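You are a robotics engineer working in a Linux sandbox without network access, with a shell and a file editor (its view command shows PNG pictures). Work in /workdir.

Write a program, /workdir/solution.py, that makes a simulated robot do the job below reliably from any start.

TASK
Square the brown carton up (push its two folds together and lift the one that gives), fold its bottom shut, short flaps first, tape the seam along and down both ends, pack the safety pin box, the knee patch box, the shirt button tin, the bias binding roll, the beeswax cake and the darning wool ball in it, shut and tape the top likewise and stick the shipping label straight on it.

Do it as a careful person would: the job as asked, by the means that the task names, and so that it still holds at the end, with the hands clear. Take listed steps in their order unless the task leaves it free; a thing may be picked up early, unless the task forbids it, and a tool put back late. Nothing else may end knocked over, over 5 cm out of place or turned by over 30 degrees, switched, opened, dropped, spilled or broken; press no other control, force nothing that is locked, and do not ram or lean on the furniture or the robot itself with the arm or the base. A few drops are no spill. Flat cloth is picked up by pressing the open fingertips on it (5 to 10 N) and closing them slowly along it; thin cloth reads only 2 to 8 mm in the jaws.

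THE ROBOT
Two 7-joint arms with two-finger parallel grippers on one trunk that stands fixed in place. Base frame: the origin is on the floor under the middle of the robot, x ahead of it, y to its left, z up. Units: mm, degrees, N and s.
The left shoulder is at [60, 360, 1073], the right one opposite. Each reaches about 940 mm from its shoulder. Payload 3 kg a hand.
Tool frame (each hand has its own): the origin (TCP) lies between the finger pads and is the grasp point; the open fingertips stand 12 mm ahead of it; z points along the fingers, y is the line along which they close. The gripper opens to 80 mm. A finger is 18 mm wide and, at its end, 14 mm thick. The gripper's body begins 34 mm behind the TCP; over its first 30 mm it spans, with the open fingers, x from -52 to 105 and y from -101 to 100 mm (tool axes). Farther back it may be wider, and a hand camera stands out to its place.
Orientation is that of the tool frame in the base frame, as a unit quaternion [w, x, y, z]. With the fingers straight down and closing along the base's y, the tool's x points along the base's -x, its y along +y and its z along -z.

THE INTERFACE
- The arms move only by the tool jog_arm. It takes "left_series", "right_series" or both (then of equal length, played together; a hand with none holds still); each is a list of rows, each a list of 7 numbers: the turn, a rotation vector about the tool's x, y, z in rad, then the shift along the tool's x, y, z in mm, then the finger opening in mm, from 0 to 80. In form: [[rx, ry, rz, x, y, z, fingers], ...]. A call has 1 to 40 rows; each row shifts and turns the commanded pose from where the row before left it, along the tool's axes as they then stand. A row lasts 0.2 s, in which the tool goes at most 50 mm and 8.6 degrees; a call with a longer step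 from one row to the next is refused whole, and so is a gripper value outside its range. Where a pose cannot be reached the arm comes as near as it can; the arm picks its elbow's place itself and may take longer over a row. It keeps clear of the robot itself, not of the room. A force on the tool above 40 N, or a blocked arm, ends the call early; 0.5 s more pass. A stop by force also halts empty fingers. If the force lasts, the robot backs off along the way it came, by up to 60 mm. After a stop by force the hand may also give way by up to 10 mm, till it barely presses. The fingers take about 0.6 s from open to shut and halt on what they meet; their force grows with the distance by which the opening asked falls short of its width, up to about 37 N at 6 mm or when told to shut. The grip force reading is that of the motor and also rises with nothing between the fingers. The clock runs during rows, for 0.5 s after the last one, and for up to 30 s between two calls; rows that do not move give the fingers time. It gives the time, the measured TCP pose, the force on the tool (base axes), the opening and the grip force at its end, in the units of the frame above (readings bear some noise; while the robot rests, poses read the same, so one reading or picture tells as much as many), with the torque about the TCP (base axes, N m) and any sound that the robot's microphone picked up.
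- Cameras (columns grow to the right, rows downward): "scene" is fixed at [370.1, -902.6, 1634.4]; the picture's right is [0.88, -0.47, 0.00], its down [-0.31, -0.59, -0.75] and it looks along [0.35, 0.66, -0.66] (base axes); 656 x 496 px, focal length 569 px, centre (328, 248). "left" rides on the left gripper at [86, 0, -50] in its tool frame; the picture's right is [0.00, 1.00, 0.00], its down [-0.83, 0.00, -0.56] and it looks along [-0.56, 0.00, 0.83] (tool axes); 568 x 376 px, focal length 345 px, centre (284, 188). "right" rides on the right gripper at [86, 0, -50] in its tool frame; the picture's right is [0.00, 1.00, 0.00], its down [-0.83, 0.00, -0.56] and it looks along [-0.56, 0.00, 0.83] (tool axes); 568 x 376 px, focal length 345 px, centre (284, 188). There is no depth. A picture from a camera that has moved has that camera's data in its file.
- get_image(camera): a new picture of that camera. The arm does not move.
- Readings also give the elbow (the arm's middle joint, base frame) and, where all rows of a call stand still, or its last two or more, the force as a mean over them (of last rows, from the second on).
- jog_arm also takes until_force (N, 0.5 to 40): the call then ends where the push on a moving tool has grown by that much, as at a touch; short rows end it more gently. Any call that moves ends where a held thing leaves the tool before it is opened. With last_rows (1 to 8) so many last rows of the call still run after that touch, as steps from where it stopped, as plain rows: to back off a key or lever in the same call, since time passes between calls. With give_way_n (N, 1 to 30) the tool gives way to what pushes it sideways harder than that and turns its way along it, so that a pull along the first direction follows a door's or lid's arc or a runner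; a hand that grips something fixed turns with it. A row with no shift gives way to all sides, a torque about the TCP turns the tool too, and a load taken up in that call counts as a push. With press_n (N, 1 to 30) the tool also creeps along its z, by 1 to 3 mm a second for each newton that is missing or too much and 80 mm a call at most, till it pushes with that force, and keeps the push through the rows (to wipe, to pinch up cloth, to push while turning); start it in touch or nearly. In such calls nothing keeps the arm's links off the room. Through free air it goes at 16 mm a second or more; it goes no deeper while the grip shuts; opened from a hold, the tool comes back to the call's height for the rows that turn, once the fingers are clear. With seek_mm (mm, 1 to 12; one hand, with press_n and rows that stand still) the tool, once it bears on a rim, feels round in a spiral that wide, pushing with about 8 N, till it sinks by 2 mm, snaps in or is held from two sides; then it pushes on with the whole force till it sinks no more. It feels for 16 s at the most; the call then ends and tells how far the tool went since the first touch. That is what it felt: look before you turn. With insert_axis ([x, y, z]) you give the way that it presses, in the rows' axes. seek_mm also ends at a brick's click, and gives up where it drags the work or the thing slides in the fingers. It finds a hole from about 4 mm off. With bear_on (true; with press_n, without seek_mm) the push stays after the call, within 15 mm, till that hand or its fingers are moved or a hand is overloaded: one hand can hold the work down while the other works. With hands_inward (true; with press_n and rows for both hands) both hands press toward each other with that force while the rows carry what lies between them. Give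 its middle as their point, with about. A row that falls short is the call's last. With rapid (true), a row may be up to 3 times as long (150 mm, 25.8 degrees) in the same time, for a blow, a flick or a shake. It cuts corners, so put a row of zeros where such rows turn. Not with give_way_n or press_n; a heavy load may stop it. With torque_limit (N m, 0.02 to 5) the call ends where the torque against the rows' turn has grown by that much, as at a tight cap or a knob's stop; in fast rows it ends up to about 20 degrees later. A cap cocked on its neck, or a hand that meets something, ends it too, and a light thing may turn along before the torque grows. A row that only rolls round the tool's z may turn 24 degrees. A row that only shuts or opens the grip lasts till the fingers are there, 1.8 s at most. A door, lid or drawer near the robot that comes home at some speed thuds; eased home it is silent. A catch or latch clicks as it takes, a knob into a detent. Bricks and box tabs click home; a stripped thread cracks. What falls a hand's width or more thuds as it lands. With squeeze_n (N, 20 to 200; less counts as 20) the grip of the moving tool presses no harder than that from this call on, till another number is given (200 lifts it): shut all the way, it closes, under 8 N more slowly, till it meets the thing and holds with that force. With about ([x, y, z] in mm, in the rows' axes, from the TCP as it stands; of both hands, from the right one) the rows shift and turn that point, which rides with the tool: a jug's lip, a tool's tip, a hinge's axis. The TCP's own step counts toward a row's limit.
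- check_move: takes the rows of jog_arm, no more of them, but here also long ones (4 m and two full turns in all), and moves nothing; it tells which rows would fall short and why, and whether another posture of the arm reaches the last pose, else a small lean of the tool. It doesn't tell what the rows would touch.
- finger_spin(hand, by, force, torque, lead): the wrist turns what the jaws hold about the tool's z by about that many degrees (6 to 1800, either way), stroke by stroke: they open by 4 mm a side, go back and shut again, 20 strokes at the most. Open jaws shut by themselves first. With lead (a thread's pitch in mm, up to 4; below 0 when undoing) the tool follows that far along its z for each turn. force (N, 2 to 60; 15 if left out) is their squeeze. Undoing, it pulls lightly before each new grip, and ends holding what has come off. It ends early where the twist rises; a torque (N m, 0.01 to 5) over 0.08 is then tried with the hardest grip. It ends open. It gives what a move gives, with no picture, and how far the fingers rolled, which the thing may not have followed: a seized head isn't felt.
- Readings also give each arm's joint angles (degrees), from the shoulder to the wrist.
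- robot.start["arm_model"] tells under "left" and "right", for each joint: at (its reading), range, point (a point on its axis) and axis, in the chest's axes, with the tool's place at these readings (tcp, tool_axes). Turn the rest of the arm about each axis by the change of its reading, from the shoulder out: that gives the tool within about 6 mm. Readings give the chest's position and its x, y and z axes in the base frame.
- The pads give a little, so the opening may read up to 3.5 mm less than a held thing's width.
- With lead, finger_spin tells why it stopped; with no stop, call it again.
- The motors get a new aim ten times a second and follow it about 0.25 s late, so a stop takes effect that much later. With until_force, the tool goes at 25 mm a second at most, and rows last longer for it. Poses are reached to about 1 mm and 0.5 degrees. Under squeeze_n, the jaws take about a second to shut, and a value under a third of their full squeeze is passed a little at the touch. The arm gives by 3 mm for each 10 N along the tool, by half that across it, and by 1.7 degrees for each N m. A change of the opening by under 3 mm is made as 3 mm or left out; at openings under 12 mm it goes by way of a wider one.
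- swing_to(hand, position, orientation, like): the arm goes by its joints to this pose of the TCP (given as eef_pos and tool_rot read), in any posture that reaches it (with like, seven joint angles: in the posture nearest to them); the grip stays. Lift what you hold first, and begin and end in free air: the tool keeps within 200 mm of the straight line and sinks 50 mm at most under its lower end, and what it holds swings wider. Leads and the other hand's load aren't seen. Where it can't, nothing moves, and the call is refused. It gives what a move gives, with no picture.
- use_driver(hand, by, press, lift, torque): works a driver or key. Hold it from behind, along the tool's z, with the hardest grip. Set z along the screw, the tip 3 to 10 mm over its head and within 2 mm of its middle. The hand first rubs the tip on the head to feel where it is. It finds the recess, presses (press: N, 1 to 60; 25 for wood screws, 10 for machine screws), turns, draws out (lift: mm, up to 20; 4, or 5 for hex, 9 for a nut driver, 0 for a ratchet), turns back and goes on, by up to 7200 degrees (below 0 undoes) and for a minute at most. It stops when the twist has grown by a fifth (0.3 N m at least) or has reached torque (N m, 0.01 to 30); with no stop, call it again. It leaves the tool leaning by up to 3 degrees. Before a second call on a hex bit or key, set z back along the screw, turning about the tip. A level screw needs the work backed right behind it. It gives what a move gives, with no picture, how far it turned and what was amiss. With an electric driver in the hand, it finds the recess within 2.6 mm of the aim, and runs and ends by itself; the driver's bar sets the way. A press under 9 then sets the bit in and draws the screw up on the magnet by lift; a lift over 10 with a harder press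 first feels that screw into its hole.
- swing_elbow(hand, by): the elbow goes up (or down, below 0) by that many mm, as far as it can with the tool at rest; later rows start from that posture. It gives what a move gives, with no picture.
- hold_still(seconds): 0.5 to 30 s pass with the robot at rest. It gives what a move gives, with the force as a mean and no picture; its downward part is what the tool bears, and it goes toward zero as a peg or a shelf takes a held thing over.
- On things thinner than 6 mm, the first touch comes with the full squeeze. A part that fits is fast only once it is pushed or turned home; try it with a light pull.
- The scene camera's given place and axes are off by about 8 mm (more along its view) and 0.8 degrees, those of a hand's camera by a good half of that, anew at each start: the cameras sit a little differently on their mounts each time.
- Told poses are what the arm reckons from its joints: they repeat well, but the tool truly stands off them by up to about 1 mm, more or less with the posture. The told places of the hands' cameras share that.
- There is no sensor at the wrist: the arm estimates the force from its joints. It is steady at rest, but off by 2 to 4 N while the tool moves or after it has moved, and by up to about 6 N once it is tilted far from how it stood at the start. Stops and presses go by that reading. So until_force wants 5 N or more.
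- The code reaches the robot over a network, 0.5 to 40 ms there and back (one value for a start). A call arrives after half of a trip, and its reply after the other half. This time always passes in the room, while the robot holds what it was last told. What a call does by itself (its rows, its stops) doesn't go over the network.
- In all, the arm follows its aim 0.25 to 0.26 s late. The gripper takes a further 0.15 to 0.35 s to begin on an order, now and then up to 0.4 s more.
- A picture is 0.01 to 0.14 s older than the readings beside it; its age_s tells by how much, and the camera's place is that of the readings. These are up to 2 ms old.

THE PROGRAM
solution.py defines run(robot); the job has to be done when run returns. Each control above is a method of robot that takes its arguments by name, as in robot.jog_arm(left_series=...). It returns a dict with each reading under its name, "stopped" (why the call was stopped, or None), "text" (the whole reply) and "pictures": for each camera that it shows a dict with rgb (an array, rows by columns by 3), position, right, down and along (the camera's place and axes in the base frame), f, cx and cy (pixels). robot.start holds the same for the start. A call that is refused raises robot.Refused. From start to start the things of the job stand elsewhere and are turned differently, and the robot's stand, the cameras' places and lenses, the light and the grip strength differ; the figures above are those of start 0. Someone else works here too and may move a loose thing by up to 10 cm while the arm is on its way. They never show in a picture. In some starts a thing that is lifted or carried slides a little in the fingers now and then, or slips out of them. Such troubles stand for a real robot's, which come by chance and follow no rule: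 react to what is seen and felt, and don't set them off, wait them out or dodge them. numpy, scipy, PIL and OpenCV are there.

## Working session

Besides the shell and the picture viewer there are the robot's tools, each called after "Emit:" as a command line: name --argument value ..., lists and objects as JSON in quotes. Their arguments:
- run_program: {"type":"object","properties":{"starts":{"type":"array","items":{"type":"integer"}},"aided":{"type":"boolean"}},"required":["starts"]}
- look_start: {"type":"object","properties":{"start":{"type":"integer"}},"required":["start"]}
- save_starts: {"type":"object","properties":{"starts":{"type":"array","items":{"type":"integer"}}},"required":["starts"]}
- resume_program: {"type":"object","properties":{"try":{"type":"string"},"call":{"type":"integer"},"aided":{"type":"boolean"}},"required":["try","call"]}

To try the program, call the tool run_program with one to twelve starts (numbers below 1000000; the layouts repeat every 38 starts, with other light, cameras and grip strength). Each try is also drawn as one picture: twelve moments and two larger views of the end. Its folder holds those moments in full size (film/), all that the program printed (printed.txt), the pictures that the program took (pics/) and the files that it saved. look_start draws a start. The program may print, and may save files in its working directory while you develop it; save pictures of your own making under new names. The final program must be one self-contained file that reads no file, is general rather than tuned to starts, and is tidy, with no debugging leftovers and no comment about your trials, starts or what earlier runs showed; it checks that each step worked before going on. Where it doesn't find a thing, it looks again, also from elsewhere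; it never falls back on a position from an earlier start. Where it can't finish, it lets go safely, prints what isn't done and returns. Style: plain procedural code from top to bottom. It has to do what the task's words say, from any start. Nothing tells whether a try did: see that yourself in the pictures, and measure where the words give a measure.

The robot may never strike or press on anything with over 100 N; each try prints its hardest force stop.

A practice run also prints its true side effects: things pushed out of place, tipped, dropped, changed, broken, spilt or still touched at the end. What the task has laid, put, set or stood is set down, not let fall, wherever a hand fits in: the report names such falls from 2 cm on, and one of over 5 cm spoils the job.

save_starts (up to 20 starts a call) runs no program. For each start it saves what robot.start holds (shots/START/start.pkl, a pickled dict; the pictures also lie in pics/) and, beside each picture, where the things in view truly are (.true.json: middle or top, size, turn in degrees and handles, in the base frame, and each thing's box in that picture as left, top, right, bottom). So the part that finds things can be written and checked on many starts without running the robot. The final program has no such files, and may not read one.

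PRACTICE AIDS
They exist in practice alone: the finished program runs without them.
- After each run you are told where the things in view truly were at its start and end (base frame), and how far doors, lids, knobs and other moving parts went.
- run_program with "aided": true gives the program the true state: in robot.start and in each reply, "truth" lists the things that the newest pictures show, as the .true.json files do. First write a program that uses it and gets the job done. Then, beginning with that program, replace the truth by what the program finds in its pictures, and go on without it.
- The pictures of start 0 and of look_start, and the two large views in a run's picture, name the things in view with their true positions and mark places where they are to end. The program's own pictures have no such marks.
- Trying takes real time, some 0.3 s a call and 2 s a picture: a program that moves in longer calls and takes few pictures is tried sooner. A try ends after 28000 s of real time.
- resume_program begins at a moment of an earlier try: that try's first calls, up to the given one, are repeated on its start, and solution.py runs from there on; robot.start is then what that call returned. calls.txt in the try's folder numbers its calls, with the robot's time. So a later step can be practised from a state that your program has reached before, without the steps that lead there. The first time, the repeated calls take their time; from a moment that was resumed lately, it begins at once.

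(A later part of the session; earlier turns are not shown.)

```bash
cd /workdir && sed -n 420,874p src/d_job.py
```

```text
                return move(right=[on_handle(gun, 30), on_handle(gun, 130), on_handle((gun + home) / 2, 130), on_handle(home, 130)])
            fingers("right", 50)
        move(right=[on_handle(gun, 190)])
    raise Trouble("the fingers did not get the tape gun")


def put_gun_back():
    home, lying = state["gun's home"], aim("right")[1][2, 2] < -0.9
    move(right=([] if lying else [GUN_UPRIGHT]) + [on_handle(home, 130), on_handle(home, 40)], mm=48, deg=8)
    move(right=[on_handle(home, 12), on_handle(home, 5), on_handle(home)], mm=20)
    fingers("right", 50)
    state["tape gun"] = state.pop("gun's home")
    move(right=[on_handle(home, 250)])


def crossing(box, top):
    """The left hand's way over the right arm, down to where it holds the carton against the roller's push."""
    return [(vec(705, 450, top + 205), lean(X, 21)), (spot(box, 10, 250, top + 222), lean(X, 3)),
            (spot(box, 10, 50, top + 170), lean(X, 8)),
            *[put(TIP_EDGE, spot(box, 0, 15, top + h), lean(sides(box)[0], 0), 20) for h in (70, 20, 1)]]


def run_tape(box, top):
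    """Runs the tape up the right wall, along the seam and down the left wall. The left hand begins on the seam.

    The seam counts as taped where the tape was heard to unroll on all three stretches, and to snap only at the end."""
    across, along = sides(box)
    offset = -10 * along

    def roller(a, h, pitch):
        return put(ROLLER, spot(box, 0, a, top + h) + offset, axes(across, along * cos(pitch) + Z * sin(pitch)))

    def press(stage, inward, newtons, stiffness):
        """Shifts the rest of the way until the roller presses that hard at this stage."""
        for _ in range(14):
            move(right=[roller(*stage)], mm=4)
            missing = newtons + (force("right") - unloaded) @ inward
            if abs(missing) < 1 + stiffness / 4:
                return
            offset[:] += inward * np.clip(missing / stiffness, -4, 4)
        raise Trouble("the tape gun's roller did not find the carton")

    move(right=[GUN_UPRIGHT, *[roller(a, -41, 81) for a in (-165, -145, -132)]], mm=48, deg=8)
    unloaded, _ = force("right"), heard()
    press((-121, -41, 81), along, 5, 1.3)
    move(right=[roller(a, h, 81) for a, h in ((-117, -41), (-117, -4), (-124, 6), (-121, 20), (-100, 20))], mm=5)
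    if "rip" not in heard():
        return move(right=[roller(-140, 25, 81)])
    press((-100, 11.5, 81), -Z, 9, 4)
    move(right=[roller(-80, 11.5, 80)], mm=5)

    over = crossing(box, top)
    move(left=[shifted(aim("left"), Z * 20), shifted(aim("left"), Z * 50), (over[0][0], aim("left")[1])], mm=48)
    swing("left", over[0], over[1:], -45, lambda angles: angles[1] > 0)
    move(right=[roller(-60, 11, 70), roller(0, 9.5, 55), roller(100, 8, 35)], mm=10)
    move(right=[roller(106, 7, 0)], deg=5)
    on_seam = heard()

    move(left=over[1:-1], mm=45)
    move(left=over[-1:], mm=5)
    bear_down("left", 15)
    offset += along * offset[2]
    move(right=[roller(120, 7, 0), roller(133, 3, 0), roller(133, -9, 1)], mm=4)
    heard()
    for stage in ((124, -9, 2), (123, -25, 11), (122, -41, 20)):
        press(stage, -along, 7, 2.2)
    move(right=[roller(134, -41, 20)], mm=4)
    if "rip" in heard() and "rip" in on_seam and "snap" not in on_seam:
        state["taped"] = top
    move(left=over[-2::-1], mm=45)
    move(right=[roller(134, -41, 47), roller(164, -19, 47), roller(166, 45, 47)], mm=15, deg=5)
    need("snap" in heard() or state["taped"] != top, "the tape was not cut")
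    move(right=[roller(0, 45, 55), roller(-170, 45, 70)], mm=48)


def tip_gun_over(standing):
    """Pushes a gun that stands on its edge over, so that it lies with its hub up."""
    def beside(y, height):
        return put(TIP, spot(standing, -10, y, BENCH + height), lean(heading(standing[2]), 0), 0)

    swing("right", beside(65, 230))
    move(right=[beside(65, 85)], mm=25)
    move(right=[beside(-35, 90)], mm=8)
    move(right=[(*beside(-20, 230)[:2], 50)])


def find_dropped_gun(near):
    """Looks for the gun round the place where it fell, and leaves it lying ready to be taken. Returns its place, or None."""
    for y in np.minimum(near[1] - vec(80, 80, 230, -70), -280):
        views = [look_down("right", x, y) for x in (760, 560)]
        gun = find_in("tape gun", views, near, 320)
        if gun is not None:
            return vec(*gun[:2], wrap(gun[2] - 55) + 55)
        standing = find_in("standing tape gun", views, near, 320)
        if standing is not None:
            tip_gun_over(standing)
    return None


def clear_of_seam(box, top):
    """Takes the empty right hand away, and first the left one where it reaches over the right arm."""
    right, left = aim("right")[0], aim("left")[0]
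    if left[1] < 300 and not (left[2] < top + 25 and left[1] > right[1]):
        move(left=crossing(box, top)[-2::-1], mm=45)
    move(right=[(*at_height(aim("right"), max(right[2], top + 150)), 50)])
    park("right")


def back_on_seam(box, top):
    """Holds the seam shut with the left hand while it is not yet taped."""
    if state["taped"] != top:
        if aim("left")[0][2] > top + 25:
            swing("left", pressing_seam(box, top + 150, 36))
            move(left=[pressing_seam(box, top + 30, 40)], mm=20)
        hold_seam(box, top)


def tape_seam(form, top):
    """Tapes the seam, and does it again with a fresh grip where the tape did not take or the gun slipped out."""
    for _ in range(6):
        box = look_at_carton(form, ["right"])
        try:
            take_gun()
            if state["taped"] != top:
                run_tape(box, top)
            put_gun_back()
            if state["taped"] == top:
                return
            print("Once more: the tape did not take all the way.")
            back_on_seam(box, top)
        except Slip:
            print("Once more: the tape gun slipped out of the fingers.")
            near = aim("right")[0]
            clear_of_seam(box, top)
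            back_on_seam(box, top)
            state["tape gun"] = find_dropped_gun(near)
            if state["tape gun"] is None:
                need(state["taped"] == TOP, "the tape gun was not found where it fell")
                state.pop("gun's home")
                return print("The tape gun could not be put back.")
        except Miss as miss:
            raise Trouble(f"{miss} with the tape gun") from None
    raise Trouble("the tape does not take")


# ---------------------------------------------------------------- packing

def neighbours(name):
    """Points round the other items in the tray."""
    return np.vstack([outline(THINGS[other][1], state[other]) for other in state["unpacked"] if other != name] + [[0, 0]])


def finger_room(others, place, offset, width):
    """How far the other items stay from the open fingers round an item."""
    span = vec(14, width / 2 + 26)
    return clearance(others, place + (0, 0, offset), -span, span)


def item_grip(name):
    """The direction, in the item's axes, and the lean with which the left hand takes an item, and its width that way."""
    place, others, grips = state[name], neighbours(name), []
    for offset, width in ITEMS[name]["grips"]:
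        crowding = max(0, 3 - finger_room(others, place, offset, width))
        for degrees in (23, 26, 29, 32, 35):
            wrist = spot(place, 0, 0, TRAY_FLOOR + 20) - lean(heading(place[2] + offset), degrees)[:, 2] * WRIST
            excess = max(0, np.linalg.norm(wrist - SHOULDER["left"]) - REACH)
            twist = wrap(place[2] + offset - yaw_of(wrist - SHOULDER["left"]))
            awkward = abs(twist) / 9 + 2 * max(0, 30 - abs(twist + 32))
            tcp, R, _ = on_item(name, (offset, degrees, width), 0)
            hitting = max(0, 12 - flap_room((tcp + HAND_BODY @ R.T)[:, :2], state["box"]))
            grips.append((excess + degrees + width / 2 + awkward + 6 * (crowding + hitting), offset, degrees, width))
    for _, *grip in sorted(grips):
        if all(postures("left", on_item(name, grip, height), 0) for height in (0, 190)):
            return grip
    raise Trouble(f"the {name} is out of reach")


def held_at(name):
    return min(ITEMS[name]["height"] - 1, 23)


def on_item(name, grip, height):
    offset, degrees, width = grip
    toward = heading(state[name][2] + offset)
    point = spot(state[name], 0, 0, TRAY_FLOOR + held_at(name) + height) - toward * max(0, height - 50) * 0.5
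    return point, lean(toward, degrees, 1), min(width + 20, 80)


def draw_clear(name, grip):
    """Draws an item away from a neighbour that is in the fingers' way. Returns whether there was one."""
    (offset, degrees, width), start, others = grip, state[name], neighbours(name)

    def room(place):
        body = outline(THINGS[name][1], place)
        apart = np.linalg.norm(body[::4, None] - others, axis=2).min()
        inside = -max(clearance(point[None], state["tray"], vec(-146, -96), vec(146, 96)) for point in body[::10])
        return min(finger_room(others, place, offset, width), apart) + 3 * min(inside, 0)

    if finger_room(others, start, offset, width) > -3:
        return False
    state[name], R = roomier(start, room), lean(heading(start[2] + offset), degrees, 1)
    drag("left", [put(TIP_EDGE, spot(place, 0, 0, TRAY_FLOOR + ITEMS[name]["height"]), R, 14) for place in (start, state[name])])
    return True


def take_item(name):
    """Goes down over an item, looks whether it is still there, and grips it. Returns the grip."""
    for tries in range(8):
        grip = item_grip(name)
        swing("left", on_item(name, grip, 190), [on_item(name, grip, 0)])
        if has_moved(name, "left") or draw_clear(name, grip):
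            continue
        move(left=[on_item(name, grip, 50), on_item(name, grip, 30)])
        move(left=[on_item(name, grip, 0)], mm=5, until_force=8)
        if aim("left")[0][2] < on_item(name, grip, 6)[0][2] and (tries > 3 or still_there(name, "left")):
            fingers("left", 0, squeeze_n=20)
            if 0.55 < gap("left") / grip[2] < 1.2:
                return grip
            fingers("left", on_item(name, grip, 0)[2])
        move(left=[shifted(aim("left"), Z * 50), at_height(shifted(aim("left"), -X * 60), 1090)])
    raise Trouble(f"the fingers did not get the {name}")


def set_in_carton(name, grip):
    """Carries an item over and sets it down on one of two stacks, one on each side of the carton's middle line."""
    box, side = state["box"], ITEMS[name]["stack"]
    across, along = sides(box)
    rest = state["level"][side] + held_at(name)

    def in_carton(z):
        return spot(box, 35 * side, 0, z) + along * max(0, z - 1065), lean(across * side, grip[1], 1)

    move(left=[on_item(name, grip, 50)[:2], on_item(name, grip, 200)[:2]], mm=35)
    swing("left", in_carton(1120), [in_carton(1065), in_carton(900)])
    move(left=[in_carton(1065), in_carton(rest + 16)], mm=30)
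    move(left=[in_carton(rest - 1)], mm=5, until_force=6)
    need(gap("left") > grip[2] / 2, f"the {name} was lost on the way", Miss)
    fingers("left", min(grip[2] + 10, 80))
    move(left=[in_carton(1065), in_carton(1120)], mm=25)


def fell_in(name):
    """Looks for an item that slipped out. Returns whether it lies in the carton."""
    near = aim("left")[0]
    back_off("left")
    state[name] = search(name, "left", near, 300)
    return clearance(state[name][None, :2], state["box"], vec(-70, -105), vec(70, 105)) < 0


def pack_items(again):
    if again:
        look_at_carton("open")
    park("right")
    while state["unpacked"]:
        name = state["unpacked"][0]
        try:
            set_in_carton(name, take_item(name))
        except Miss:
            if not fell_in(name):
                raise
        state["level"][ITEMS[name]["stack"]] += ITEMS[name]["height"]
        state["unpacked"].remove(name)


# ---------------------------------------------------------------- labelling

def label_grip(toward, tilt):
    """The pads dip by tilt along the label, and the fingers come in at a slant from its right."""
    return axes(toward * cos(tilt) - Z * sin(tilt), np.cross(Z, toward)) @ turn(Y, 35)


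def take_label():
    """Pinches the label's overhanging end and peels it off the feeder."""
    face("right", spot(state["label"], 0, 0, LABEL_LEVEL), 260, lean(heading(state["label"][2]), 20, 1))
    has_moved("label", "right")
    label = state["label"]

    def at_end(inward, height, tilt=38):
        return spot(label, inward - 57, 0, LABEL_LEVEL + height), label_grip(heading(label[2]), tilt)

    swing("right", at_end(-30, 130, 50), [at_end(-25, 10), at_end(-4, 52, 30)])
    move(right=[(*at_end(-25, 10), 28)], mm=20)
    move(right=[at_end(-5, 5), at_end(11, 5), at_end(12, 20.5)], mm=6)
    fingers("right", 0, squeeze_n=200)
    move(right=[at_end(12, 26), at_end(-4, 52, 30)], mm=6)
    need(0.2 < gap("right") < 3, "the fingers did not get the label", Miss)
    move(right=[at_end(0, 200, 45)], mm=30)


def holding_label(place, x, height, tilt):
    return spot(place, x, 0, TOP + height), label_grip(heading(place[2]), tilt)


def lay_label(goal):
    """Lays the held label on the top, and lays it anew until the left hand's camera sees it straight. Returns where the hand aimed."""
    aimed, laying = goal.copy(), ((-12, 85, 35), (-25, 58, 45), (-37, 33, 58))
    swing("right", holding_label(goal, -60, 160, 35), [holding_label(goal, *stage) for stage in laying])
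    move(right=[holding_label(goal, -20, 120, 35)], mm=20)
    swing("left", on_label(goal, 125, 160))
    for _ in range(4):
        move(right=[holding_label(aimed, *stage) for stage in laying], mm=6)
        seen, share = fit_shape(lambda x: placed(HELD_LABEL, x), "pale", goal, (10, 10, 8), [photo("left")])
        need(share > 0.4, "the label does not lie on the carton")
        if np.all(np.abs(seen - goal) < (8, 8, 2.5)):
            return aimed
        move(right=[holding_label(aimed, *stage) for stage in laying[::-1]], mm=6)
        aimed += goal - seen
    raise Trouble("the label does not lie straight")


def on_label(place, x, height, degrees=32):
    """The left hand with the lower edge of its fingertips over a point of the label."""
    return put(TIP + X * 9, spot(place, x, 0, TOP + height), lean(-heading(place[2]), degrees), 30)


def stick_label(box):
    """Lays the label along the top, holds its far end with the left hand, lets go and presses it on."""
    goal = box + (0, 0, 90)
    aimed = lay_label(goal)
    move(left=[on_label(goal, 70, 55), on_label(goal, 45, 8)])
    move(left=[on_label(goal, 45, -8)], mm=3)
    fingers("right", 16)
    move(right=[holding_label(aimed, -72, 33, 58)], mm=4)
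    move(right=[holding_label(goal, -130, 60, 58), shifted(holding_label(goal, -250, 170, 58), -sides(box)[0] * 80)], mm=20)
    move(left=[on_label(goal, 45, 8)] + [on_label(goal, x, height, 12) for x in (45, 22, 0, -22, -45) for height in (8, -8, 8)], mm=5)
    move(left=[on_label(goal, 0, 60, 12), on_label(goal, 100, 200, 12)])


# ---------------------------------------------------------------- the job

def find_things(again):
    state["box"] = survey()
    state["work"] = working_place()
    state["slant"] = min(stretch("left", state["work"], 730) / 3, 10)     # the left hand leans to reach over a far carton


def open_sleeve(again):
    square_up()


def fold_bottom(again):
    box = look_at_carton("sleeve")
    park("right")
    take_near_flap(box, BOTTOM_HINGE)
    push_square(box, state["shear"])
    fold_shut(box, BOTTOM_HINGE, 5)
    state["shear"] = 90


def tape_bottom(again):
    tape_seam("bottom up", BOTTOM)


def lay_on_side(again):
    tip_over(look_at_carton("bottom up"), state["work"])


def stand_upright(again):
    set_upright(look_at_carton("on its side"), vec(max(state["edge"] + 55, 600), *state["work"][1:]))


def splay_short_flaps(again):
    box = look_at_carton("open")
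    splay_flaps(box, sides(box)[1], 110, TOP_HINGE, 100)
    state["flaps"][1::2] = -45


def turn_for_packing(again):
    drag_round(look_at_carton("open"), packing_place(state["work"]), 8)
    fingers("left", 30)
    move(left=[at_height(aim("left"), 1130)])


def splay_long_flaps(again):
    box = look_at_carton("open")
    splay_flaps(box, sides(box)[0], 75.25, TOP_HINGE + 4, 150)
    state["flaps"][::2] = -70
    look_at_carton("open")
    need(state["flaps"][::2].max() < -55, "the long flaps did not stay open", Miss)


def raise_flaps(again):
    raise_long_flaps(look_at_carton("open"))
    state["flaps"][::2] = -10


def fold_top(again):
    drag_round(look_at_carton("open"), state["work"], 1)
    box = look_at_carton("open", ["right"])
    start = shifted(behind_flap(spot(box, 0, -110, TOP_HINGE), sides(box)[1], -60, 55, 60), -sides(box)[1] * 20)
    swing("right", at_height(start, 1130))
    move(right=[start])
    fold_shut(box, TOP_HINGE, 55)


def tape_top(again):
    tape_seam("shut", TOP)


def label_top(again):
    box = look_at_carton("shut")
    park("left")
    fingers("right", 0, squeeze_n=200)
    if not (again and 0.2 < gap("right") < 3):          # a label that was not stuck on may still cling to the finger
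        take_label()
    stick_label(box)
    face = block(range(-30, 31, 5), range(-48, 49, 6), [TOP - BENCH])
    need(shows(views_of_carton(HANDS, 50), "pale", *placed([face], box)) > 0.6, "the label is not on the carton", Miss)
    for hand in HANDS:
        park(hand)


STEPS = [("finding the things", find_things), ("squaring the carton up", open_sleeve), ("standing it on end", stand_on_end),
         ("folding the bottom", fold_bottom), ("taping the bottom", tape_bottom), ("laying it on its side", lay_on_side),
         ("standing it upright", stand_upright), ("opening the short flaps", splay_short_flaps),
         ("turning it for packing", turn_for_packing), ("opening the long flaps", splay_long_flaps), ("packing", pack_items),
         ("raising the long flaps", raise_flaps), ("folding the top", fold_top), ("taping the top", tape_top),
         ("labelling", label_top)]


def do(step):
    """Does a step, and begins it again where the fingers missed or lost their thing."""
    for tries in range(5):
        try:
            return step(again=tries > 0)
        except Miss as miss:
            print(f"Once more: {miss}.")
            for hand in HANDS:
                back_off(hand)
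    raise Trouble("the fingers keep missing")


def let_go():
    """Sets down what the hands hold and takes them away."""
    for hand in HANDS:
        with contextlib.suppress(Trouble, state["robot"].Refused):
            if hand == "right" and "gun's home" in state and 18 < gap(hand) < 26:
                move(right=[shifted(aim(hand), Z * 30), at_height(aim(hand), 1250)], mm=20)
                put_gun_back()
            elif state["opening"][hand] == 0 and gap(hand) > 0.2:
                move(**{hand: [at_height(aim(hand), BENCH + 15)]}, mm=5, until_force=6)
        with contextlib.suppress(Trouble, state["robot"].Refused):
            back_off(hand)
            park(hand)


def run(robot):
    begin(robot)
    for done, (_, step) in enumerate(STEPS):
        try:
            do(step)
        except (Trouble, robot.Refused) as trouble:
            print(f"Stopped: {trouble}. Not done: " + ", ".join(what for what, _ in STEPS[done:]) + ".")
            return let_go()
    print("The carton is packed, taped and labelled.")
```

```bash
cd /workdir && cat src/b_vision.py src/c_find.py
```

```text
# ---------------------------------------------------------------- shapes, as lists of convex parts

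def block(xs, ys, zs):
    return np.array([(x, y, z) for x in xs for y in ys for z in zs], float)


def prism(x, y, radii, zs, corners=24):
    return np.array([(x + r * sin(a), y + r * cos(a), z) for r, z in zip(radii, zs) for a in np.arange(corners) * 360 / corners])


def placed(parts, place):
    """Takes parts from a thing's own axes, with heights over the bench, into the room."""
    return [part @ turn(Z, place[2]).T + vec(place[0], place[1], BENCH) for part in parts]


def carton_parts(form, shear, flaps):
    """The carton's twelve panels. The flaps at the end that is worked on lean in by their angles: near, right, far, left."""
    side = vec(sin(shear), -cos(shear), 0) * 150.5
    corners = [vec(-75.25, 110, 0), vec(-75.25, -110, 0)]
    corners += [corner + side for corner in corners[::-1]]
    other_end = 0 if form in ("flat", "lying", "sleeve", "bottom up") else 90
    parts = []
    for i, angle in enumerate(flaps):
        a, b = corners[i], corners[(i + 1) % 4]
        run, half = unit(b - a), (46, 42)[i % 2]
        outside = np.cross(run, Z)
        parts.append([end + Z * z + outside * t for end in (a, b) for z in (-half, half) for t in (0, 3.5)])
        for up, bend in ((Z, angle), (-Z, other_end)):
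            length, face = up * cos(bend) - outside * sin(bend), outside * cos(bend) + up * sin(bend)
            parts.append([end + up * half + length * r + face * t for end in (a + run * 2.5, b - run * 2.5)
                          for r in (0, 75) for t in (0, 3.5)])
    parts = np.array(parts)
    if form in ("flat", "lying"):
        return parts[..., ::-1] * (-1, 1, 1) + (0, 75, 78.75)
    if form == "on its side":
        return parts[..., ::-1] * (-1, 1, 1) + (0, 0, 78.75)
    return parts + Z * (121 if other_end == 0 else 49.5)


def on_edge(parts):
    """The tape gun's parts when it stands on its roll and its handle's end, the roll's hub to the left."""
    return [(part - (36.6, 9.1, 29.5)) @ (turn(Y, -21.5) @ turn(X, -90)).T + Z * 54.8 for part in parts]


GUN_ROLL, GUN_ROLLER = prism(36.6, 9.1, (54.8, 54.8), (5, 54)), prism(140.2, -50, (13, 13), (5, 53), 12)
GUN_FRAME = np.vstack([block([127], [-44], (5, 54)), block([70], [52], (5, 54)), block([0], [-39], (0, 5)), block([135], [-49], (0, 5))])
GUN_HANDLE = block((-154, -94, -34), (-29, -7), (11, 47))
FEEDER = block((-57, 86), (-59, 59), (0, 75))         # in the label's axes, with the label's overhanging end
HELD_LABEL = [block((-19, 57), (-38, 38), (95, 95.2)), np.vstack([block([-19], (-38, 38), [95]), block([-39], (-38, 38), [127])])]
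THINGS = {   # colour, parts, and the angle after which the thing looks the same again
    "safety pin box": ("red", [block((-31, 31), (-22, 22), (5, 27))], 180),
    "knee patch box": ("green", [block((-33, 33), (-24, 24), (5, 31))], 180),
    "shirt button tin": ("blue", [prism(0, 0, (23.5, 25), (5, 29))], 1),
    "bias binding roll": ("pink", [prism(0, 0, (24, 24.5), (5, 33))], 1),
    "beeswax cake": ("yellow", [prism(0, 0, (24.5, 20.7), (5, 27), 6)], 60),
    "darning wool ball": ("grey", [prism(0, 0, (20, 26.5, 26.5, 20), (5, 15, 27, 37))], 1),
    "tray": ("brown", [block((-150, 150), (-100, 100), (0, 14))], 180),
    "tape gun": ("brown or black", [GUN_ROLL, GUN_ROLLER, GUN_FRAME], 360),
    "standing tape gun": ("brown or black", on_edge([GUN_ROLL, GUN_ROLLER, GUN_FRAME]), 360),
    "label": ("white", [block((-57, 57), (-38, 38), (75, 75.2))], 180),
    "flat carton": ("brown", [block((-121, 121), (-185, 185), (0, 10))], 180),
}
MARKS = {    # points at which a thing shows a colour of its own; the gun's hub is of the bench's colour
    "tape gun": [("brown", prism(36.6, 9.1, [46], [54])), ("bench", prism(36.6, 9.1, [26], [54])),
                 ("dim", prism(140.2, -50, [6], [53]))],
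    "standing tape gun": [("tape", block((-25, 0, 25), (-15, 0, 15), [105])), ("brown", block((71, 79), (-15, 0, 15), [155])),
                          *[("bench", block(range(-90, 31, 20), [y], [0])) for y in (-65, 65)]],
}


# ---------------------------------------------------------------- seeing

def photo(hand):
    """A picture from a hand's camera, with a mask for each colour that matters."""
    view = {key: np.asarray(value) for key, value in state["robot"].get_image(camera=hand)["pictures"][hand].items()}
    return coloured({**view, "hand": hand}, gap(hand))


def coloured(view, opening):
    smooth = cv2.GaussianBlur(view["rgb"].astype(np.float32) / 255, (0, 0), 0.7)
    hue, strength, light = cv2.split(cv2.cvtColor(smooth, cv2.COLOR_RGB2HSV))
    hue = (hue + 60) % 360 - 60
    rows, columns = np.indices(hue.shape)
    clear = (rows < 268) | (np.abs(columns - view["cx"]) < opening * 1.7 - 40)

    def tint(low, high, least):
        return (hue > low) & (hue < high) & (strength > least)

    def solid(mask):
        return ndimage.binary_fill_holes(cv2.morphologyEx(mask.astype(np.uint8), cv2.MORPH_CLOSE, np.ones((5, 5))))

    bench = tint(135, 205, 0.09) & clear
    sample = bench & (hue > 150)
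    bench_hue, bench_light = (np.median(hue[sample]), np.median(light[sample])) if sample.sum() > 2000 else (170, 0.6)
    light /= bench_light
    brown, dark, white = tint(0, 75, 0.12), (light < 0.45) & clear, solid((strength < 0.15) & (light > 0.95))
    feeder = ndimage.binary_erosion((light < 0.72) & (strength < 0.28) & clear, iterations=3)
    masks = {"bench": bench, "brown": brown, "dark": dark, "dim": light < 0.68, "brown or black": brown | dark,
             "tape": tint(18, 44, 0.25),
             "red": solid(tint(-8, 14, 0.28)), "pink": solid(tint(-55, 10, 0.13) & (strength < 0.55)),
             "green": solid(ndimage.binary_opening(tint(75, bench_hue - 25, 0.13), np.ones((3, 3)))), "blue": solid(tint(205, 250, 0.3)),
             "yellow": solid(tint(33, 62, 0.64 - (hue - 35) / 60)), "grey": (strength < 0.22) & (light < 1.1), "pale": white,
             "white": ndimage.binary_propagation(white & ndimage.binary_dilation(feeder, iterations=8), mask=white)}
    return {**view, "clear": clear, "masks": {name: mask & clear for name, mask in masks.items()}}


def project(view, points, mount=None):
    """Pixels of points in the room. mount is how far the camera is shifted (mm) and turned (degrees) on its hand."""
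    mount = state["mount"][view["hand"]] if mount is None else mount
    seen = (points - view["position"]) @ np.column_stack([view["right"], view["down"], view["along"]]) - mount[:3]
    seen = seen - np.cross(np.radians(mount[3:]), seen)
    return seen[..., :2] / np.maximum(seen[..., 2:], 20) * view["f"] + (view["cx"] - 0.5, view["cy"] - 0.5)


def read(mask, pixels):
    return ndimage.map_coordinates(mask.astype(np.float32), [pixels[..., 1], pixels[..., 0]], order=1)


def shows(views, colour, points):
    """The share of the points in view that have a colour."""
    pixels = [project(view, points) for view in views]
    seen = sum(read(view["clear"], at).sum() for view, at in zip(views, pixels))
    return sum(read(view["masks"][colour], at).sum() for view, at in zip(views, pixels)) / max(seen, 1)


def top_view(views, colour, height):
    """A map of the bench at a height: 1 where the pictures show the colour, -1 where they show another, else 0."""
    cells = np.dstack([*np.meshgrid(MAP_X, MAP_Y, indexing="ij"), np.full((len(MAP_X), len(MAP_Y)), BENCH + height)])
    pixels = [project(view, cells) for view in views]
    seen = sum(read(view["clear"], at) for view, at in zip(views, pixels))
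    shown = sum(read(view["masks"][colour], at) for view, at in zip(views, pixels))
    return ((2 * shown - seen) / np.maximum(seen, 1)).astype(np.float32)


def patterns(name, yaw):
    """Weights on the map for a thing at a yaw: for its footprint's rim against the surroundings, and for each of its marks."""
    parts = THINGS[name][1]
    half = int(np.linalg.norm(np.vstack(parts)[:, :2], axis=1).max() / CELL) + 8
    inside = np.zeros((2 * half + 1,) * 2, np.uint8)
    for part in placed(parts, (0, 0, yaw)):
        cv2.fillConvexPoly(inside, cv2.convexHull(np.round(part[:, 1::-1] / CELL + half).astype(np.int32)), 1)
    rim = inside - cv2.erode(inside, np.ones((7, 7)))
    around = cv2.dilate(inside, np.ones((7, 7))) - inside
    marks = [np.histogram2d(*points[:, :2].T / CELL, len(inside), [(-half - 0.5, half + 0.5)] * 2)[0] / len(points)
             for points in placed([points for _, points in MARKS.get(name, [])], (0, 0, yaw))]
    return [rim / rim.sum() - around / around.sum(), *marks]


def likely_places(name, views, near, within):
    """Three places near a point at which a thing's footprint fits its colour, with none of that colour round it."""
    colour, parts, period = THINGS[name]
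    charts = [top_view(views, colour, parts[0][:, 2].max() - 4)]
    charts += [top_view(views, mark, points[0, 2]) for mark, points in MARKS.get(name, [])]
    charts[0][MAP_X < state["edge"] - 10] = -1
    yaws = np.arange(0, period, 6)
    fits = [sum(cv2.filter2D(chart, -1, pattern.astype(np.float32), borderType=cv2.BORDER_CONSTANT)
                for chart, pattern in zip(charts, patterns(name, yaw))) for yaw in yaws]
    best, places = np.max(fits, axis=0), []
    best[np.hypot(MAP_X[:, None] - near[0], MAP_Y - near[1]) > within] = -9
    for _ in range(3):
        i, j = np.unravel_index(best.argmax(), best.shape)
        places.append(vec(MAP_X[i], MAP_Y[j], yaws[np.argmax([fit[i, j] for fit in fits])]))
        best[np.hypot(MAP_X[:, None] - MAP_X[i], MAP_Y - MAP_Y[j]) < 35] = -9
    return places


def silhouette(view, parts):
    """Points on the outline that the parts make in a picture, as weights of their corners, and the outward normals."""
    pixels = [project(view, part) for part in parts]
    cover = np.zeros(view["clear"].shape, np.uint8)
    first, edges = 0, []
    for corners in pixels:
        hull = cv2.convexHull(corners.astype(np.float32), returnPoints=False).ravel()
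        cv2.fillConvexPoly(cover, np.round(corners[hull] * 16).astype(np.int32), 1, shift=4)
        for a, b in zip(hull, np.roll(hull, -1)):
            step = corners[b] - corners[a]
            count = min(100, round(np.linalg.norm(step) / 5))
            edges += [(first + a, first + b, (k + 0.5) / count, *unit(vec(step[1], -step[0]))) for k in range(count)]
        first += len(corners)
    edges = np.array(edges).reshape(-1, 5)
    weights = np.zeros((len(edges), first))
    for end, share in ((0, 1 - edges[:, 2]), (1, edges[:, 2])):
        weights[np.arange(len(edges)), edges[:, end].astype(int)] = share
    points, normals = project(view, weights @ np.vstack(parts)), edges[:, 3:]
    keep = (read(cover, points + 2.5 * normals) < 0.1) & (read(view["clear"], points) > 0.9)
    return weights[keep], normals[keep], points[keep]


def edge_offsets(view, colour, points, normals, reach):
    """How far along each normal the picture passes from the colour to its background; NaN where it does not."""
    steps = np.arange(-reach - 2, reach + 2.1, 0.5)
    pixels = points[:, None] + normals[:, None] * steps[:, None]
    inside = read(view["masks"][colour], pixels)
    outside = read(view["masks"]["bench"] if "brown" in colour else view["clear"] & ~view["masks"][colour], pixels)
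    border = (outside[:, 4:-5] < 0.5) & (outside[:, 5:-4] >= 0.5) & (inside[:, :-9] > 0.5) & (outside[:, 9:] > 0.5)
    offsets = np.where(border, steps[4:-5] + 0.25, 1e3)
    nearest = offsets[np.arange(len(points)), np.abs(offsets).argmin(axis=1)]
    return np.where(nearest < 1e3, nearest, np.nan)


def fit_shape(shape, colour, guess, spread, views, calibrate=False):
    """Adjusts a shape's numbers till its outline lies on the pictures' edges. Returns them and the share that then does.

    With calibrate, the cameras' mounts are adjusted along with them."""
    count = len(guess)
    start = np.r_[guess, 0, np.zeros(12 * calibrate)]
    spread = np.r_[spread, 0.5, np.tile([3, 3, 3, 0.35, 0.35, 0.35], 2 * calibrate)]
    x = start
    for reach in (30, 20, 12, 6, 3, 3):
        parts, targets, total, close = shape(x[:count]), [], 0, 0
        for view in views:
            weights, normals, points = silhouette(view, parts)
            offsets = edge_offsets(view, colour, points, normals, reach)
            found = np.isfinite(offsets)
            targets.append((view, weights[found], normals[found], points[found] + normals[found] * offsets[found, None]))
            near = np.abs(offsets - x[count]) < 2
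            plain = sum(read(view["masks"]["bench"], points + normals * off) for off in (-4, 4)) > 0.5
            total, close = total + np.sum(near | plain | ("brown" not in colour)), close + near.sum()

        def misses(numbers):
            corners = np.vstack(shape(numbers[:count]))
            mounts = dict(zip(HANDS, numbers[count + 1:].reshape(-1, 6)))
            return np.concatenate([np.sum((project(view, weights @ corners, mounts.get(view["hand"])) - target) * normals, axis=1)
                                   + numbers[count] for view, weights, normals, target in targets])

        for _ in range(3):
            miss = misses(x)
            slope = np.column_stack([(misses(x + step) - miss) * 100 for step in np.diag(spread) / 100])
            trust = 0.25 / (1 + (miss / (reach / 3)) ** 2)
            x = x - spread * np.linalg.solve(slope.T * trust @ slope + np.eye(len(x)), slope.T @ (trust * miss) + (x - start) / spread)
        if calibrate:
            state["mount"] = dict(zip(HANDS, x[count + 1:].reshape(2, 6)))
    return x[:count], close / max(total, 20)


def find_in(name, views, near, within):
    """A thing's place near a point as these pictures show it, or None."""
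    colour, parts, period = THINGS[name]
    fits = [fit_shape(lambda x: placed(parts, x), colour, guess, (10, 10, 8 if period > 1 else 0.01), views)
            for guess in likely_places(name, views, near, within)]
    least = 0.35 if name == "standing tape gun" else 0.55          # its white plate then takes up much of the outline
    good = [(share - rank / 8, *place) for rank, (place, share) in enumerate(fits) if share > least
            and all(shows(views, mark, *placed([points], place)) > 0.7 for mark, points in MARKS.get(name, []))]
    return vec(*max(good)[1:3], wrap(max(good)[3], period)) if good else None


# ---------------------------------------------------------------- finding things

def look_down(hand, x, y):
    face(hand, vec(np.clip(x, 520, 780), y, BENCH), 480, lean(X, 34, 1))
    return photo(hand)


def search(name, hand, near, within):
    """Looks for a thing from several places above the bench."""
    for dx, dy in ((0, 0), (-120, 0), (120, 0), (0, 150), (0, -150)):
        place = find_in(name, [look_down(hand, near[0] + dx, near[1] + dy)], near, within)
        if place is not None:
            return place
    raise Trouble(f"the {name} was not found")


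def has_moved(name, hand):
    """Finds a thing again, from where the hand is or else from above. Returns whether the hand has to aim anew."""
    before, over, angles = state[name], aim(hand), joints(hand)
    place, in_place = find_in(name, [photo(hand)], before, 125), True
    if place is None:
        place = search(name, hand, before, 200)
        in_place = swing_like(hand, over, angles)
    state[name] = vec(*place[:2], before[2] + wrap(place[2] - before[2], THINGS[name][2]))
    return not in_place or np.abs(state[name] - before).max() > 15


def still_there(name, hand):
    """Whether an item, of which the hand's camera may see only a part, is where it was last found."""
    colour, parts, _ = THINGS[name]
    views = [photo(hand)]
    place, _ = fit_shape(lambda x: placed(parts, x), colour, state[name], (10, 10, 2), views)
    core = block(range(-15, 16, 3), range(-15, 16, 3), (10, 15, 20))
    return shows(views, colour, *placed([core], state[name])) > 0.2 and np.linalg.norm(place[:2] - state[name][:2]) < 12


def bench_edge(views):
    """How far ahead the bench begins."""
    chart = top_view(views, "bench", 0)
    share = (chart > 0).sum(axis=1) / np.maximum((chart != 0).sum(axis=1), 60)
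    return MAP_X[np.convolve(share, np.repeat((1, -1), 10), "same")[MAP_X < 660].argmax()]


def slots_first(flat, views):
    """The flat carton's place, turned so that the slots in its upper layer lie left of its middle."""
    def darkness(y):
        lines = [placed([block((*range(-110, -54, 5), *range(55, 111, 5)), [y + off], [11])], flat)[0] for off in range(-8, 9)]
        return max(sum(read(view["masks"]["dark"], project(view, line)).sum() for view in views) for line in lines)

    return vec(*flat[:2], wrap(flat[2] + (0 if darkness(35) > darkness(-35) else 180)))


def find_flat(near):
    """Looks for the flat carton from above."""
    for dy in (0, -120, 120):
        views = [look_down("right", near[0] + dx, near[1] + dy) for dx in (90, -70)]
        flat = find_in("flat carton", views, near, 250)
        if flat is not None:
            flat, *_, share = fit_carton(slots_first(flat, views), "flat", views)
            if share > 0.8:
                return flat
    raise Trouble("the flat carton was not found")


def calibrate(guess):
    """Looks at the flat carton from six sides to learn how each camera sits on its hand. Returns its place, or None."""
    views = []
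    for hand in HANDS:
        state["mount"][hand] = np.zeros(6)
        for R in (lean(X, 34, 1), lean(-Y * SIDE[hand], 10), lean(X, 0)):
            face(hand, spot(guess, 0, 0, BENCH), 420, R)
            views.append(photo(hand))
        park(hand)
    flat, *_, share = fit_carton(slots_first(fit_carton(guess, "flat", views)[0], views), "flat", views, calibrate=True)
    return flat if share > 0.78 else None


def survey():
    """Finds everything on the bench. Returns the flat carton's place."""
    views = []
    for hand, ys in (("left", [290]), ("right", [-420, -70])):
        views += [look_down(hand, x, y) for y in ys for x in (760, 560)]
        park(hand)
    state["edge"] = bench_edge(views)

    def locate(name, hand, near, within):
        state[name] = find_in(name, views, near, within)
        if state[name] is None:
            state[name] = search(name, hand, near, within)
            park(hand)
        return state[name]

    for guess in likely_places("flat carton", views, (640, -60), 280):
        flat = calibrate(guess)
        if flat is not None:
            break
    need(flat is not None, "the flat carton was not found")
    locate("tape gun", "right", (660, -370), 300)
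    locate("label", "right", (600, -530), 300)
    tray = locate("tray", "left", (700, 280), 350)
    for name in ITEMS:
        locate(name, "left", tray, 170)
    return flat


def fit_carton(place, form, views, calibrate=False):
    """The carton's place, its walls' angle, its flaps' angles, and the share of its outline that fits the pictures."""
    shear, give = {"flat": (2, 0.5), "lying": (32, 12), "sleeve": (32, 12)}.get(form, (90, 2))
    flaps, flap_give = {"open": (state["flaps"], 15), "bottom up": (88, 4), "shut": (88, 4)}.get(form, (0, 3))
    x, share = fit_shape(lambda x: placed(carton_parts(form, x[3], x[4:]), x), "brown", np.r_[place, shear, np.zeros(4) + flaps],
                         (12, 12, 6, give, *[flap_give] * 4), views, calibrate)
    return x[:3], x[3], x[4:], share


def find_carton(form, views):
    """Finds the carton near its last place and keeps what was seen. Returns whether it has this form."""
    fit = fit_carton(state["box"], form, views)
    if fit[3] < 0.8:
        others = [fit_carton(state["box"] + (dx, dy, 0), form, views) for dx in range(-90, 91, 45) for dy in range(-90, 91, 45)]
        fit = fit_carton(max(others, key=lambda other: other[3])[0], form, views)
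    if fit[3] > 0.6:
        state["box"], state["shear"] = fit[:2]
        state["flaps"] = fit[2] if form == "open" else state["flaps"]
    return fit[3] > 0.6


def views_of_carton(hands, height, back=0):
    """Pictures of the carton from two sides: from both hands, or from the right one while the left one holds it."""
    middle = spot(state["box"], 0, 0, BENCH + height)
    lookouts = [("right", 95), ("right", 50)] if len(hands) == 1 else [("left", -50), ("right", 50)]
    views = []
    for hand, yaw in sorted(lookouts, key=lambda lookout: SIDE[lookout[0]] * aim(lookout[0])[0][1]):
        face(hand, middle - Y * 60 * (state["shear"] < 60), 430 + back, lean(heading(yaw), 10))
        views += [photo(hand)] if len(hands) == 1 else []
    return views or [photo(hand) for hand in hands]


def look_at_carton(form, hands=HANDS):
    """Checks that the carton has this form, if need be with a second look from farther off. Returns its place."""
    height = 100 if form in ("sleeve", "bottom up") else 50
    need(any(find_carton(form, views_of_carton(hands, height, back)) for back in (0, 70)), f"the carton was not found {form}")
    return state["box"]
```

```bash
cd /workdir && cat src/dev_log.py src/dev_run.py mk.sh b.sh ex.sh l.sh dev/ed.py; ls; ls runs 2>/dev/null | tail -20
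```

```text
# ======== dev only
import pickle, os
def log(*a):
    with open("log.txt", "a") as f: print(*a, file=f)
DEV = {"n": 0, "views": [], "truth": {}, "marks": {}}
def _truth(r):
    t = r.get("truth") or []
    if isinstance(t, dict): t = t.get("things", t)
    return {x["name"]: x for x in t}
def _carton(T):
    c = T.get("brown carton"); s = f" C{[round(v) for v in c['centre']]}/{c['yaw']:.0f}/{c['tilt']} " if c else " "
    for n, t in sorted(T.items()):
        if "now" in t and "carton" in n and 3 < abs(t["now"]) and abs(t["now"] - 90) > 3: s += "".join(w[0] for w in n.split()[2:]).upper().replace("F", "F") + ("k" if "back" in n else "") + f"={t['now']:.0f} "
    s = "" if s == DEV.get("said") else DEV.update(said=s) or s
    return s + "".join(DEV.pop("moved", []))
class Spy:
    def __init__(self, robot): self.r = robot; self.start = robot.start; self.Refused = robot.Refused; DEV["truth"].update(_truth(robot.start))
    def __getattr__(self, name):
        def call(**kw):
            import sys
            f = sys._getframe(1); who = []
            while f:
                if f.f_code.co_name not in ("move", "swing", "swing_straight", "swing_like", "<genexpr>", "fingers", "photo", "<lambda>", "<listcomp>"): who.append(f"{f.f_code.co_name}:{f.f_lineno}")
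                f = f.f_back
            try: r = getattr(self.r, name)(**kw)
            except self.Refused as err:
                log(f"[{DEV['n']}] {who[0]} {name} REFUSED {str(err)[:300]}"); raise
            DEV["n"] += 1; T = _truth(r)
            for n_, t_ in T.items():
                o_ = DEV["truth"].get(n_)
                if o_ and not any(w in n_ for w in ("carton", "repair", "pattern", "spool", "button ") if n_ != "shirt button tin") and "centre" in t_ and np.linalg.norm(np.subtract(o_["centre"], t_["centre"])) > 2.5 and not (t_["centre"][2] > 975 and o_["centre"][2] > 935):
                    DEV.setdefault("moved", []).append(f" <{n_.split()[-2]} {[round(v) for v in t_['centre']]}/{t_.get('yaw', 0):.0f}/{t_.get('tilt')}>")
            DEV["truth"].update(T); DEV["last"] = T
            if name == "get_image":
                pic = dict(r["pictures"][kw["camera"]]); pic["png"] = cv2.imencode(".png", np.asarray(pic.pop("rgb"))[..., ::-1])[1].tobytes()
                rd = {k: v for k, v in r.items() if k not in ("pictures", "truth")}
                os.makedirs("views", exist_ok=True)
                pickle.dump(dict(pic=pic, hand=kw["camera"], truth=T, known=dict(DEV["truth"]), reading=rd, who=who[:4], n=DEV["n"]), open(f"views/{DEV['n']:03d}.pkl", "wb"))
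                log(f"[{DEV['n']}] {who[0]} photo {kw['camera']}" + _carton(T)); return r
            if name == "check_move": return r
            s = f"[{DEV['n']}] {who[0]} {name[:3]} t={r['time_s']:.0f}"
            for h in HANDS:
                p = r[h + "_eef_pos"]; F = r[h + "_ft_force"]
                if h + "_series" in kw or kw.get("hand") == h or np.linalg.norm(F) > 5.5:
                    s += f" |{h[0]} {p[0]:.0f},{p[1]:.0f},{p[2]:.1f} F={F[0]:.1f},{F[1]:.1f},{F[2]:.1f} g={r[h + '_finger_gap']}"
            for h in HANDS:
                q = np.array(r[h + "_joint angles"]); lo, hi = state["model"][h]["range"].T; sl = np.minimum(q - lo, hi - q)
                if sl.min() < 9 and h + "_series" in kw: s += f" TIGHT {h[0]} j{sl.argmin() + 1}={q[sl.argmin()]:.0f}"
            if name == "swing_to": s += " q=" + ",".join(f"{v:.0f}" for v in r[kw["hand"] + "_joint angles"])
            for l in r["text"].split("\n"):
                k = l.split(":")[0]
                if not (k.startswith(("left_", "right_", "chest", "time_s", "stops so far")) or "joints allow" in k): s += " <" + l[:200].split("; the commanded pose")[0] + ">"
            log(s + (_carton(T) if T else "")); return r
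        return call
def run(robot):
    import base64, time
    robot = Spy(robot); first = 0
    if RESUME:
        first, saved, DEV["n"], DEV["truth"] = pickle.loads(base64.b64decode(RESUME))
        state.update(saved, robot=robot, reading=robot.start); state["aim"] = saved["aim"]; state.setdefault("slant", 0)
    else: begin(robot)
    try:
        for i, (what, step) in enumerate(STEPS):
            if i < first or i > LAST: continue
            pickle.dump((i, {k: v for k, v in state.items() if k not in ("robot", "reading")}, DEV["n"], DEV["truth"]), open(f"step{i}.pkl", "wb"))
            log(f"==== {i} {what} call {DEV['n']} cpu {time.process_time():.0f}", np.round(state.get("box", 0), 1)); do(step)
        print("ALL DONE")
    except (Trouble, robot.Refused) as t:
        import traceback; log("TROUBLE", t, [f"{f.name}:{f.lineno}" for f in traceback.extract_tb(t.__traceback__)][1:-1]); print("TROUBLE in", what, t)
        for c in ("scene", "left", "right"): robot.get_image(camera=c)
    pickle.dump(DEV["truth"], open("truth.pkl", "wb"))
_fit_carton = fit_carton
def fit_carton(place, form, views, calibrate=False):
    import sys
    out = _fit_carton(place, form, views, calibrate)
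    if "dx" not in sys._getframe(1).f_locals: log("   fit", form, np.round(place, 1), "->", np.round(out[0], 1), f"shear {out[1]:.1f} share {out[3]:.2f}", np.round(out[2]))
    return out
_find_in = find_in
def find_in(name, views, near, within):
    out = _find_in(name, views, near, within); t = DEV["truth"].get({"tray": "order tray", "tape gun": "teal tape gun", "label": "shipping label"}.get(name, name))
    log("   find", name, None if out is None else np.round(out, 1), "true", t and (t["centre"], t["yaw"])); return out
_back_off = back_off
def back_off(hand):
    log("   BACK OFF", hand); return _back_off(hand)
#!/bin/bash
# usage: mk.sh [LAST] [RUNDIR STEP]
cd /workdir
python3 - "$@" <<'P'
import sys, base64, pickle
a = sys.argv[1:]; last = int(a[0]) if a else 99; res = None
if len(a) > 1:
    raw = open(f"runs/{a[1]}/step{a[2]}.pkl", "rb").read(); res = base64.b64encode(raw).decode(); print("resume", a[1], "call", pickle.loads(raw)[2])
open("src/dev_cfg.py", "w").write(f"\nLAST = {last}\nRESUME = {res!r}\n")
P
./b.sh a_core.py b_vision.py c_find.py d_job.py dev_log.py dev_cfg.py dev_run.py
#!/bin/bash
cd /workdir/src; cat "$@" > /workdir/solution.py; python3 -m py_compile /workdir/solution.py && echo built
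#!/bin/bash
# usage: ex.sh FILE RUNDIR STEP CALL   (FILE in dev/, defines experiment())
cd /workdir; ./mk.sh 99 $2 $3 >/dev/null
cat dev/$1 >> solution.py
cat >> solution.py <<P

STEPS = [("x", lambda again: None)] * $3 + [("experiment", lambda again: (DEV.update(n=$4), state.update(aim={h: pose(h) for h in HANDS}), experiment()))]
P
python3 -m py_compile solution.py
#!/bin/bash
# usage: l.sh RUN [first] [last] [width]
cd /workdir; d=$(ls -d runs/$1 | tail -1)
awk -v a=${2:-0} -v b=${3:-99999} '{ if (match($0, /^\[[0-9]+\]/)) n = substr($0, 2, RLENGTH - 2) + 0; if (n >= a && n <= b) print }' $d/log.txt | sed 's/ jog t=/ /; s/ swi t=/ SW /; s/ BWk=178//; s/heard: //; s/\(rip, \)\{2,\}/rip+ /' | grep -v "run:[0-9]* photo" | cut -c1-${4:-190}
A, B, C, D, L = ['/workdir/src/' + f for f in ('a_core.py', 'b_vision.py', 'c_find.py', 'd_job.py', 'dev_log.py')]
def sub(path, old, new):
    s = open(path).read(); assert s.count(old) == 1, (path, old, s.count(old)); open(path, 'w').write(s.replace(old, new))
def func(path, name, new):
    """replace a whole top-level function"""
    import re
    s = open(path).read(); m = re.search(rf"^def {name}\(.*?(?=^\S|\Z)", s, re.S | re.M); assert m, name
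    tail = m.group(0)[len(m.group(0).rstrip()):]
    open(path, 'w').write(s[:m.start()] + (new.strip() + tail if new.strip() else "") + s[m.end():])
__pycache__
b.sh
crop.sh
dev
ex.sh
l.sh
lg.sh
mk.sh
pics
runs
shots
solution.py
src
src_v1
src_v2
src_v3
src_v4
start0
two.sh
101_start64
102_start64
103_start64
104_start64
105_start64
106_start61
107_start61
108_start61
109_start102
109_start103
109_start104
109_start105
109_start109
109_start113
109_start148
109_start77
109_start81
109_start84
109_start87
109_start94
```

```bash
cd /workdir && ./l.sh 109_start113 204 260 330; for r in 102 148 77 84; do echo == $r; grep -B2 -A3 REFUSED runs/109_start$r/log.txt | cut -c1-220 | head -24; done
```

```text
[204] face:325 SW 421 |r 504,-168,1203.2 F=1.1,1.7,2.4 g=40.3 q=21,-20,0,122,5,68,-30
[205] views_of_carton:709 photo left
[206] views_of_carton:709 photo right
   fit open [636.2  -9.4  55.7] -> [638.   -7.7  55.6] shear 90.2 share 0.95 [-79. -48. -76. -50.]
==== 10 packing call 206 cpu 25 [638.   -7.7  55.6]
[207] park:309 SW 424 |r 421,-429,1230.3 F=1.8,1.9,0.2 g=40.3 q=-10,-34,-0,128,-0,86,-11
[208] take_item:1345 SW 428 |l 824,441,1096.4 F=1.6,-3.0,0.2 g=40.5 q=-11,53,-3,36,25,94,84
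[209] has_moved:594 photo left
   find safety pin box [831.2 372.  -84.1] true None
[210] take_item:1348 430 |l 831,372,936.3 F=1.5,-2.0,-0.3 g=64.4
[211] take_item:1349 432 |l 830,373,906.1 F=1.1,-1.6,1.4 g=64.4
[212] still_there:605 photo left
[213] take_item:1351 434 |l 830,373,906.1 F=0.9,-1.6,1.1 g=42.8
[214] set_in_carton:1368 437 |l 821,447,1105.0 F=1.9,-1.1,1.0 g=42.8
[214] set_in_carton:1369 swing_to REFUSED it found no way there; nothing moved
[214] set_in_carton:1369 swing_to REFUSED it found no way there; nothing moved
[214] set_in_carton:1369 swing_to REFUSED it found no way there; nothing moved
[214] set_in_carton:1369 swing_to REFUSED it found no way there; nothing moved
TROUBLE the arm found no way to a pose ['do:1560', 'pack_items:1392', 'set_in_carton:1369', 'swing:305']
== 102
[246] take_item:1351 jog t=512 |l 943,233,909.0 F=-1.7,1.7,0.7 g=49.1
[247] set_in_carton:1368 jog t=514 |l 870,247,1108.2 F=-3.5,2.3,-0.2 g=49.1
[247] set_in_carton:1369 swing_to REFUSED it found no way there; nothing moved
[247] set_in_carton:1369 swing_to REFUSED it found no way there; nothing moved
[248] set_in_carton:1369 swi t=520 |l 638,196,1230.0 F=1.1,1.8,-1.1 g=49.1 q=19,8,-3,85,0,87,15
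[249] set_in_carton:1369 swi t=522 |l 534,-18,1120.0 F=-1.1,0.4,-1.7 g=49.1 q=27,10,3,102,32,75,75
[250] set_in_carton:1370 jog t=524 |l 580,-49,948.4 F=-0.5,0.0,-2.4 g=49.1
== 148
[244] take_item:1351 jog t=508 |l 656,90,908.9 F=-1.9,-0.3,5.2 g=60.5
[245] set_in_carton:1368 jog t=510 |l 648,164,1106.1 F=-0.8,-1.0,-1.9 g=60.5
[245] set_in_carton:1369 swing_to REFUSED it found no way there; nothing moved
[245] set_in_carton:1369 swing_to REFUSED it found no way there; nothing moved
[246] set_in_carton:1369 swi t=513 |l 589,150,1230.2 F=-1.0,-1.5,-1.5 g=60.5 q=15,2,7,93,-0,86,22
[247] set_in_carton:1369 swi t=516 |l 609,-74,1120.3 F=-0.5,0.5,-0.1 g=60.5 q=46,33,2,68,-35,90,-72
[248] set_in_carton:1370 jog t=518 |l 655,-105,921.2 F=-0.3,0.3,0.1 g=60.5
--
[295] take_item:1351 jog t=614 |l 751,185,905.7 F=-0.9,0.5,0.9 g=38.5
[296] set_in_carton:1368 jog t=616 |l 689,142,1105.5 F=0.1,1.1,-1.3 g=38.5
[296] set_in_carton:1369 swing_to REFUSED it found no way there; nothing moved
[296] set_in_carton:1369 swing_to REFUSED it found no way there; nothing moved
[297] set_in_carton:1369 swi t=620 |l 590,123,1230.2 F=0.4,-0.1,-0.6 g=38.5 q=22,4,2,90,-0,86,24
[298] set_in_carton:1369 swi t=622 |l 570,-133,1119.6 F=0.4,-1.5,-0.5 g=38.5 q=37,28,2,75,23,77,89
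[299] set_in_carton:1370 jog t=624 |l 616,-163,974.7 F=-0.7,-1.7,-0.9 g=38.5
== 77
[217] take_item:1351 jog t=452 |l 826,159,908.0 F=-0.5,1.5,-2.1 g=47.1
[218] set_in_carton:1368 jog t=454 |l 754,139,1108.6 F=-0.8,2.8,-1.1 g=47.1
[218] set_in_carton:1369 swing_to REFUSED it found no way there; nothing moved
[218] set_in_carton:1369 swing_to REFUSED it found no way there; nothing moved
[219] set_in_carton:1369 swi t=459 |l 599,133,1230.1 F=-1.0,1.3,-1.3 g=47.1 q=25,5,-2,89,0,86,23
[220] set_in_carton:1369 swi t=461 |l 535,-104,1120.0 F=-0.7,0.2,-1.2 g=47.1 q=35,18,4,89,23,73,87
[221] set_in_carton:1370 jog t=464 |l 580,-135,922.3 F=-0.3,1.0,0.4 g=47.1
== 84
[209] take_item:1351 jog t=441 |l 681,376,905.5 F=2.3,-0.1,1.0 g=42.9
[210] set_in_carton:1368 jog t=444 |l 744,344,1097.1 F=1.6,-0.1,-0.6 g=42.9 <left hand out of reach, approached as far as the arm can: row 7 (row 7: the arm is stretched; short by 10.0 mm and 0.0 degrees)>
[210] set_in_carton:1369 swing_to REFUSED it found no way there; nothing moved
[210] set_in_carton:1369 swing_to REFUSED it found no way there; nothing moved
[211] set_in_carton:1369 swi t=448 |l 610,251,1230.0 F=0.4,-0.5,1.4 g=42.9 q=0,0,11,95,0,85,11
[212] set_in_carton:1369 swi t=451 |l 577,49,1120.1 F=2.2,0.5,1.1 g=42.9 q=35,8,3,102,-25,72,-80
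[213] set_in_carton:1370 jog t=454 |l 621,17,921.2 F=1.1,-0.8,0.8 g=42.9
```

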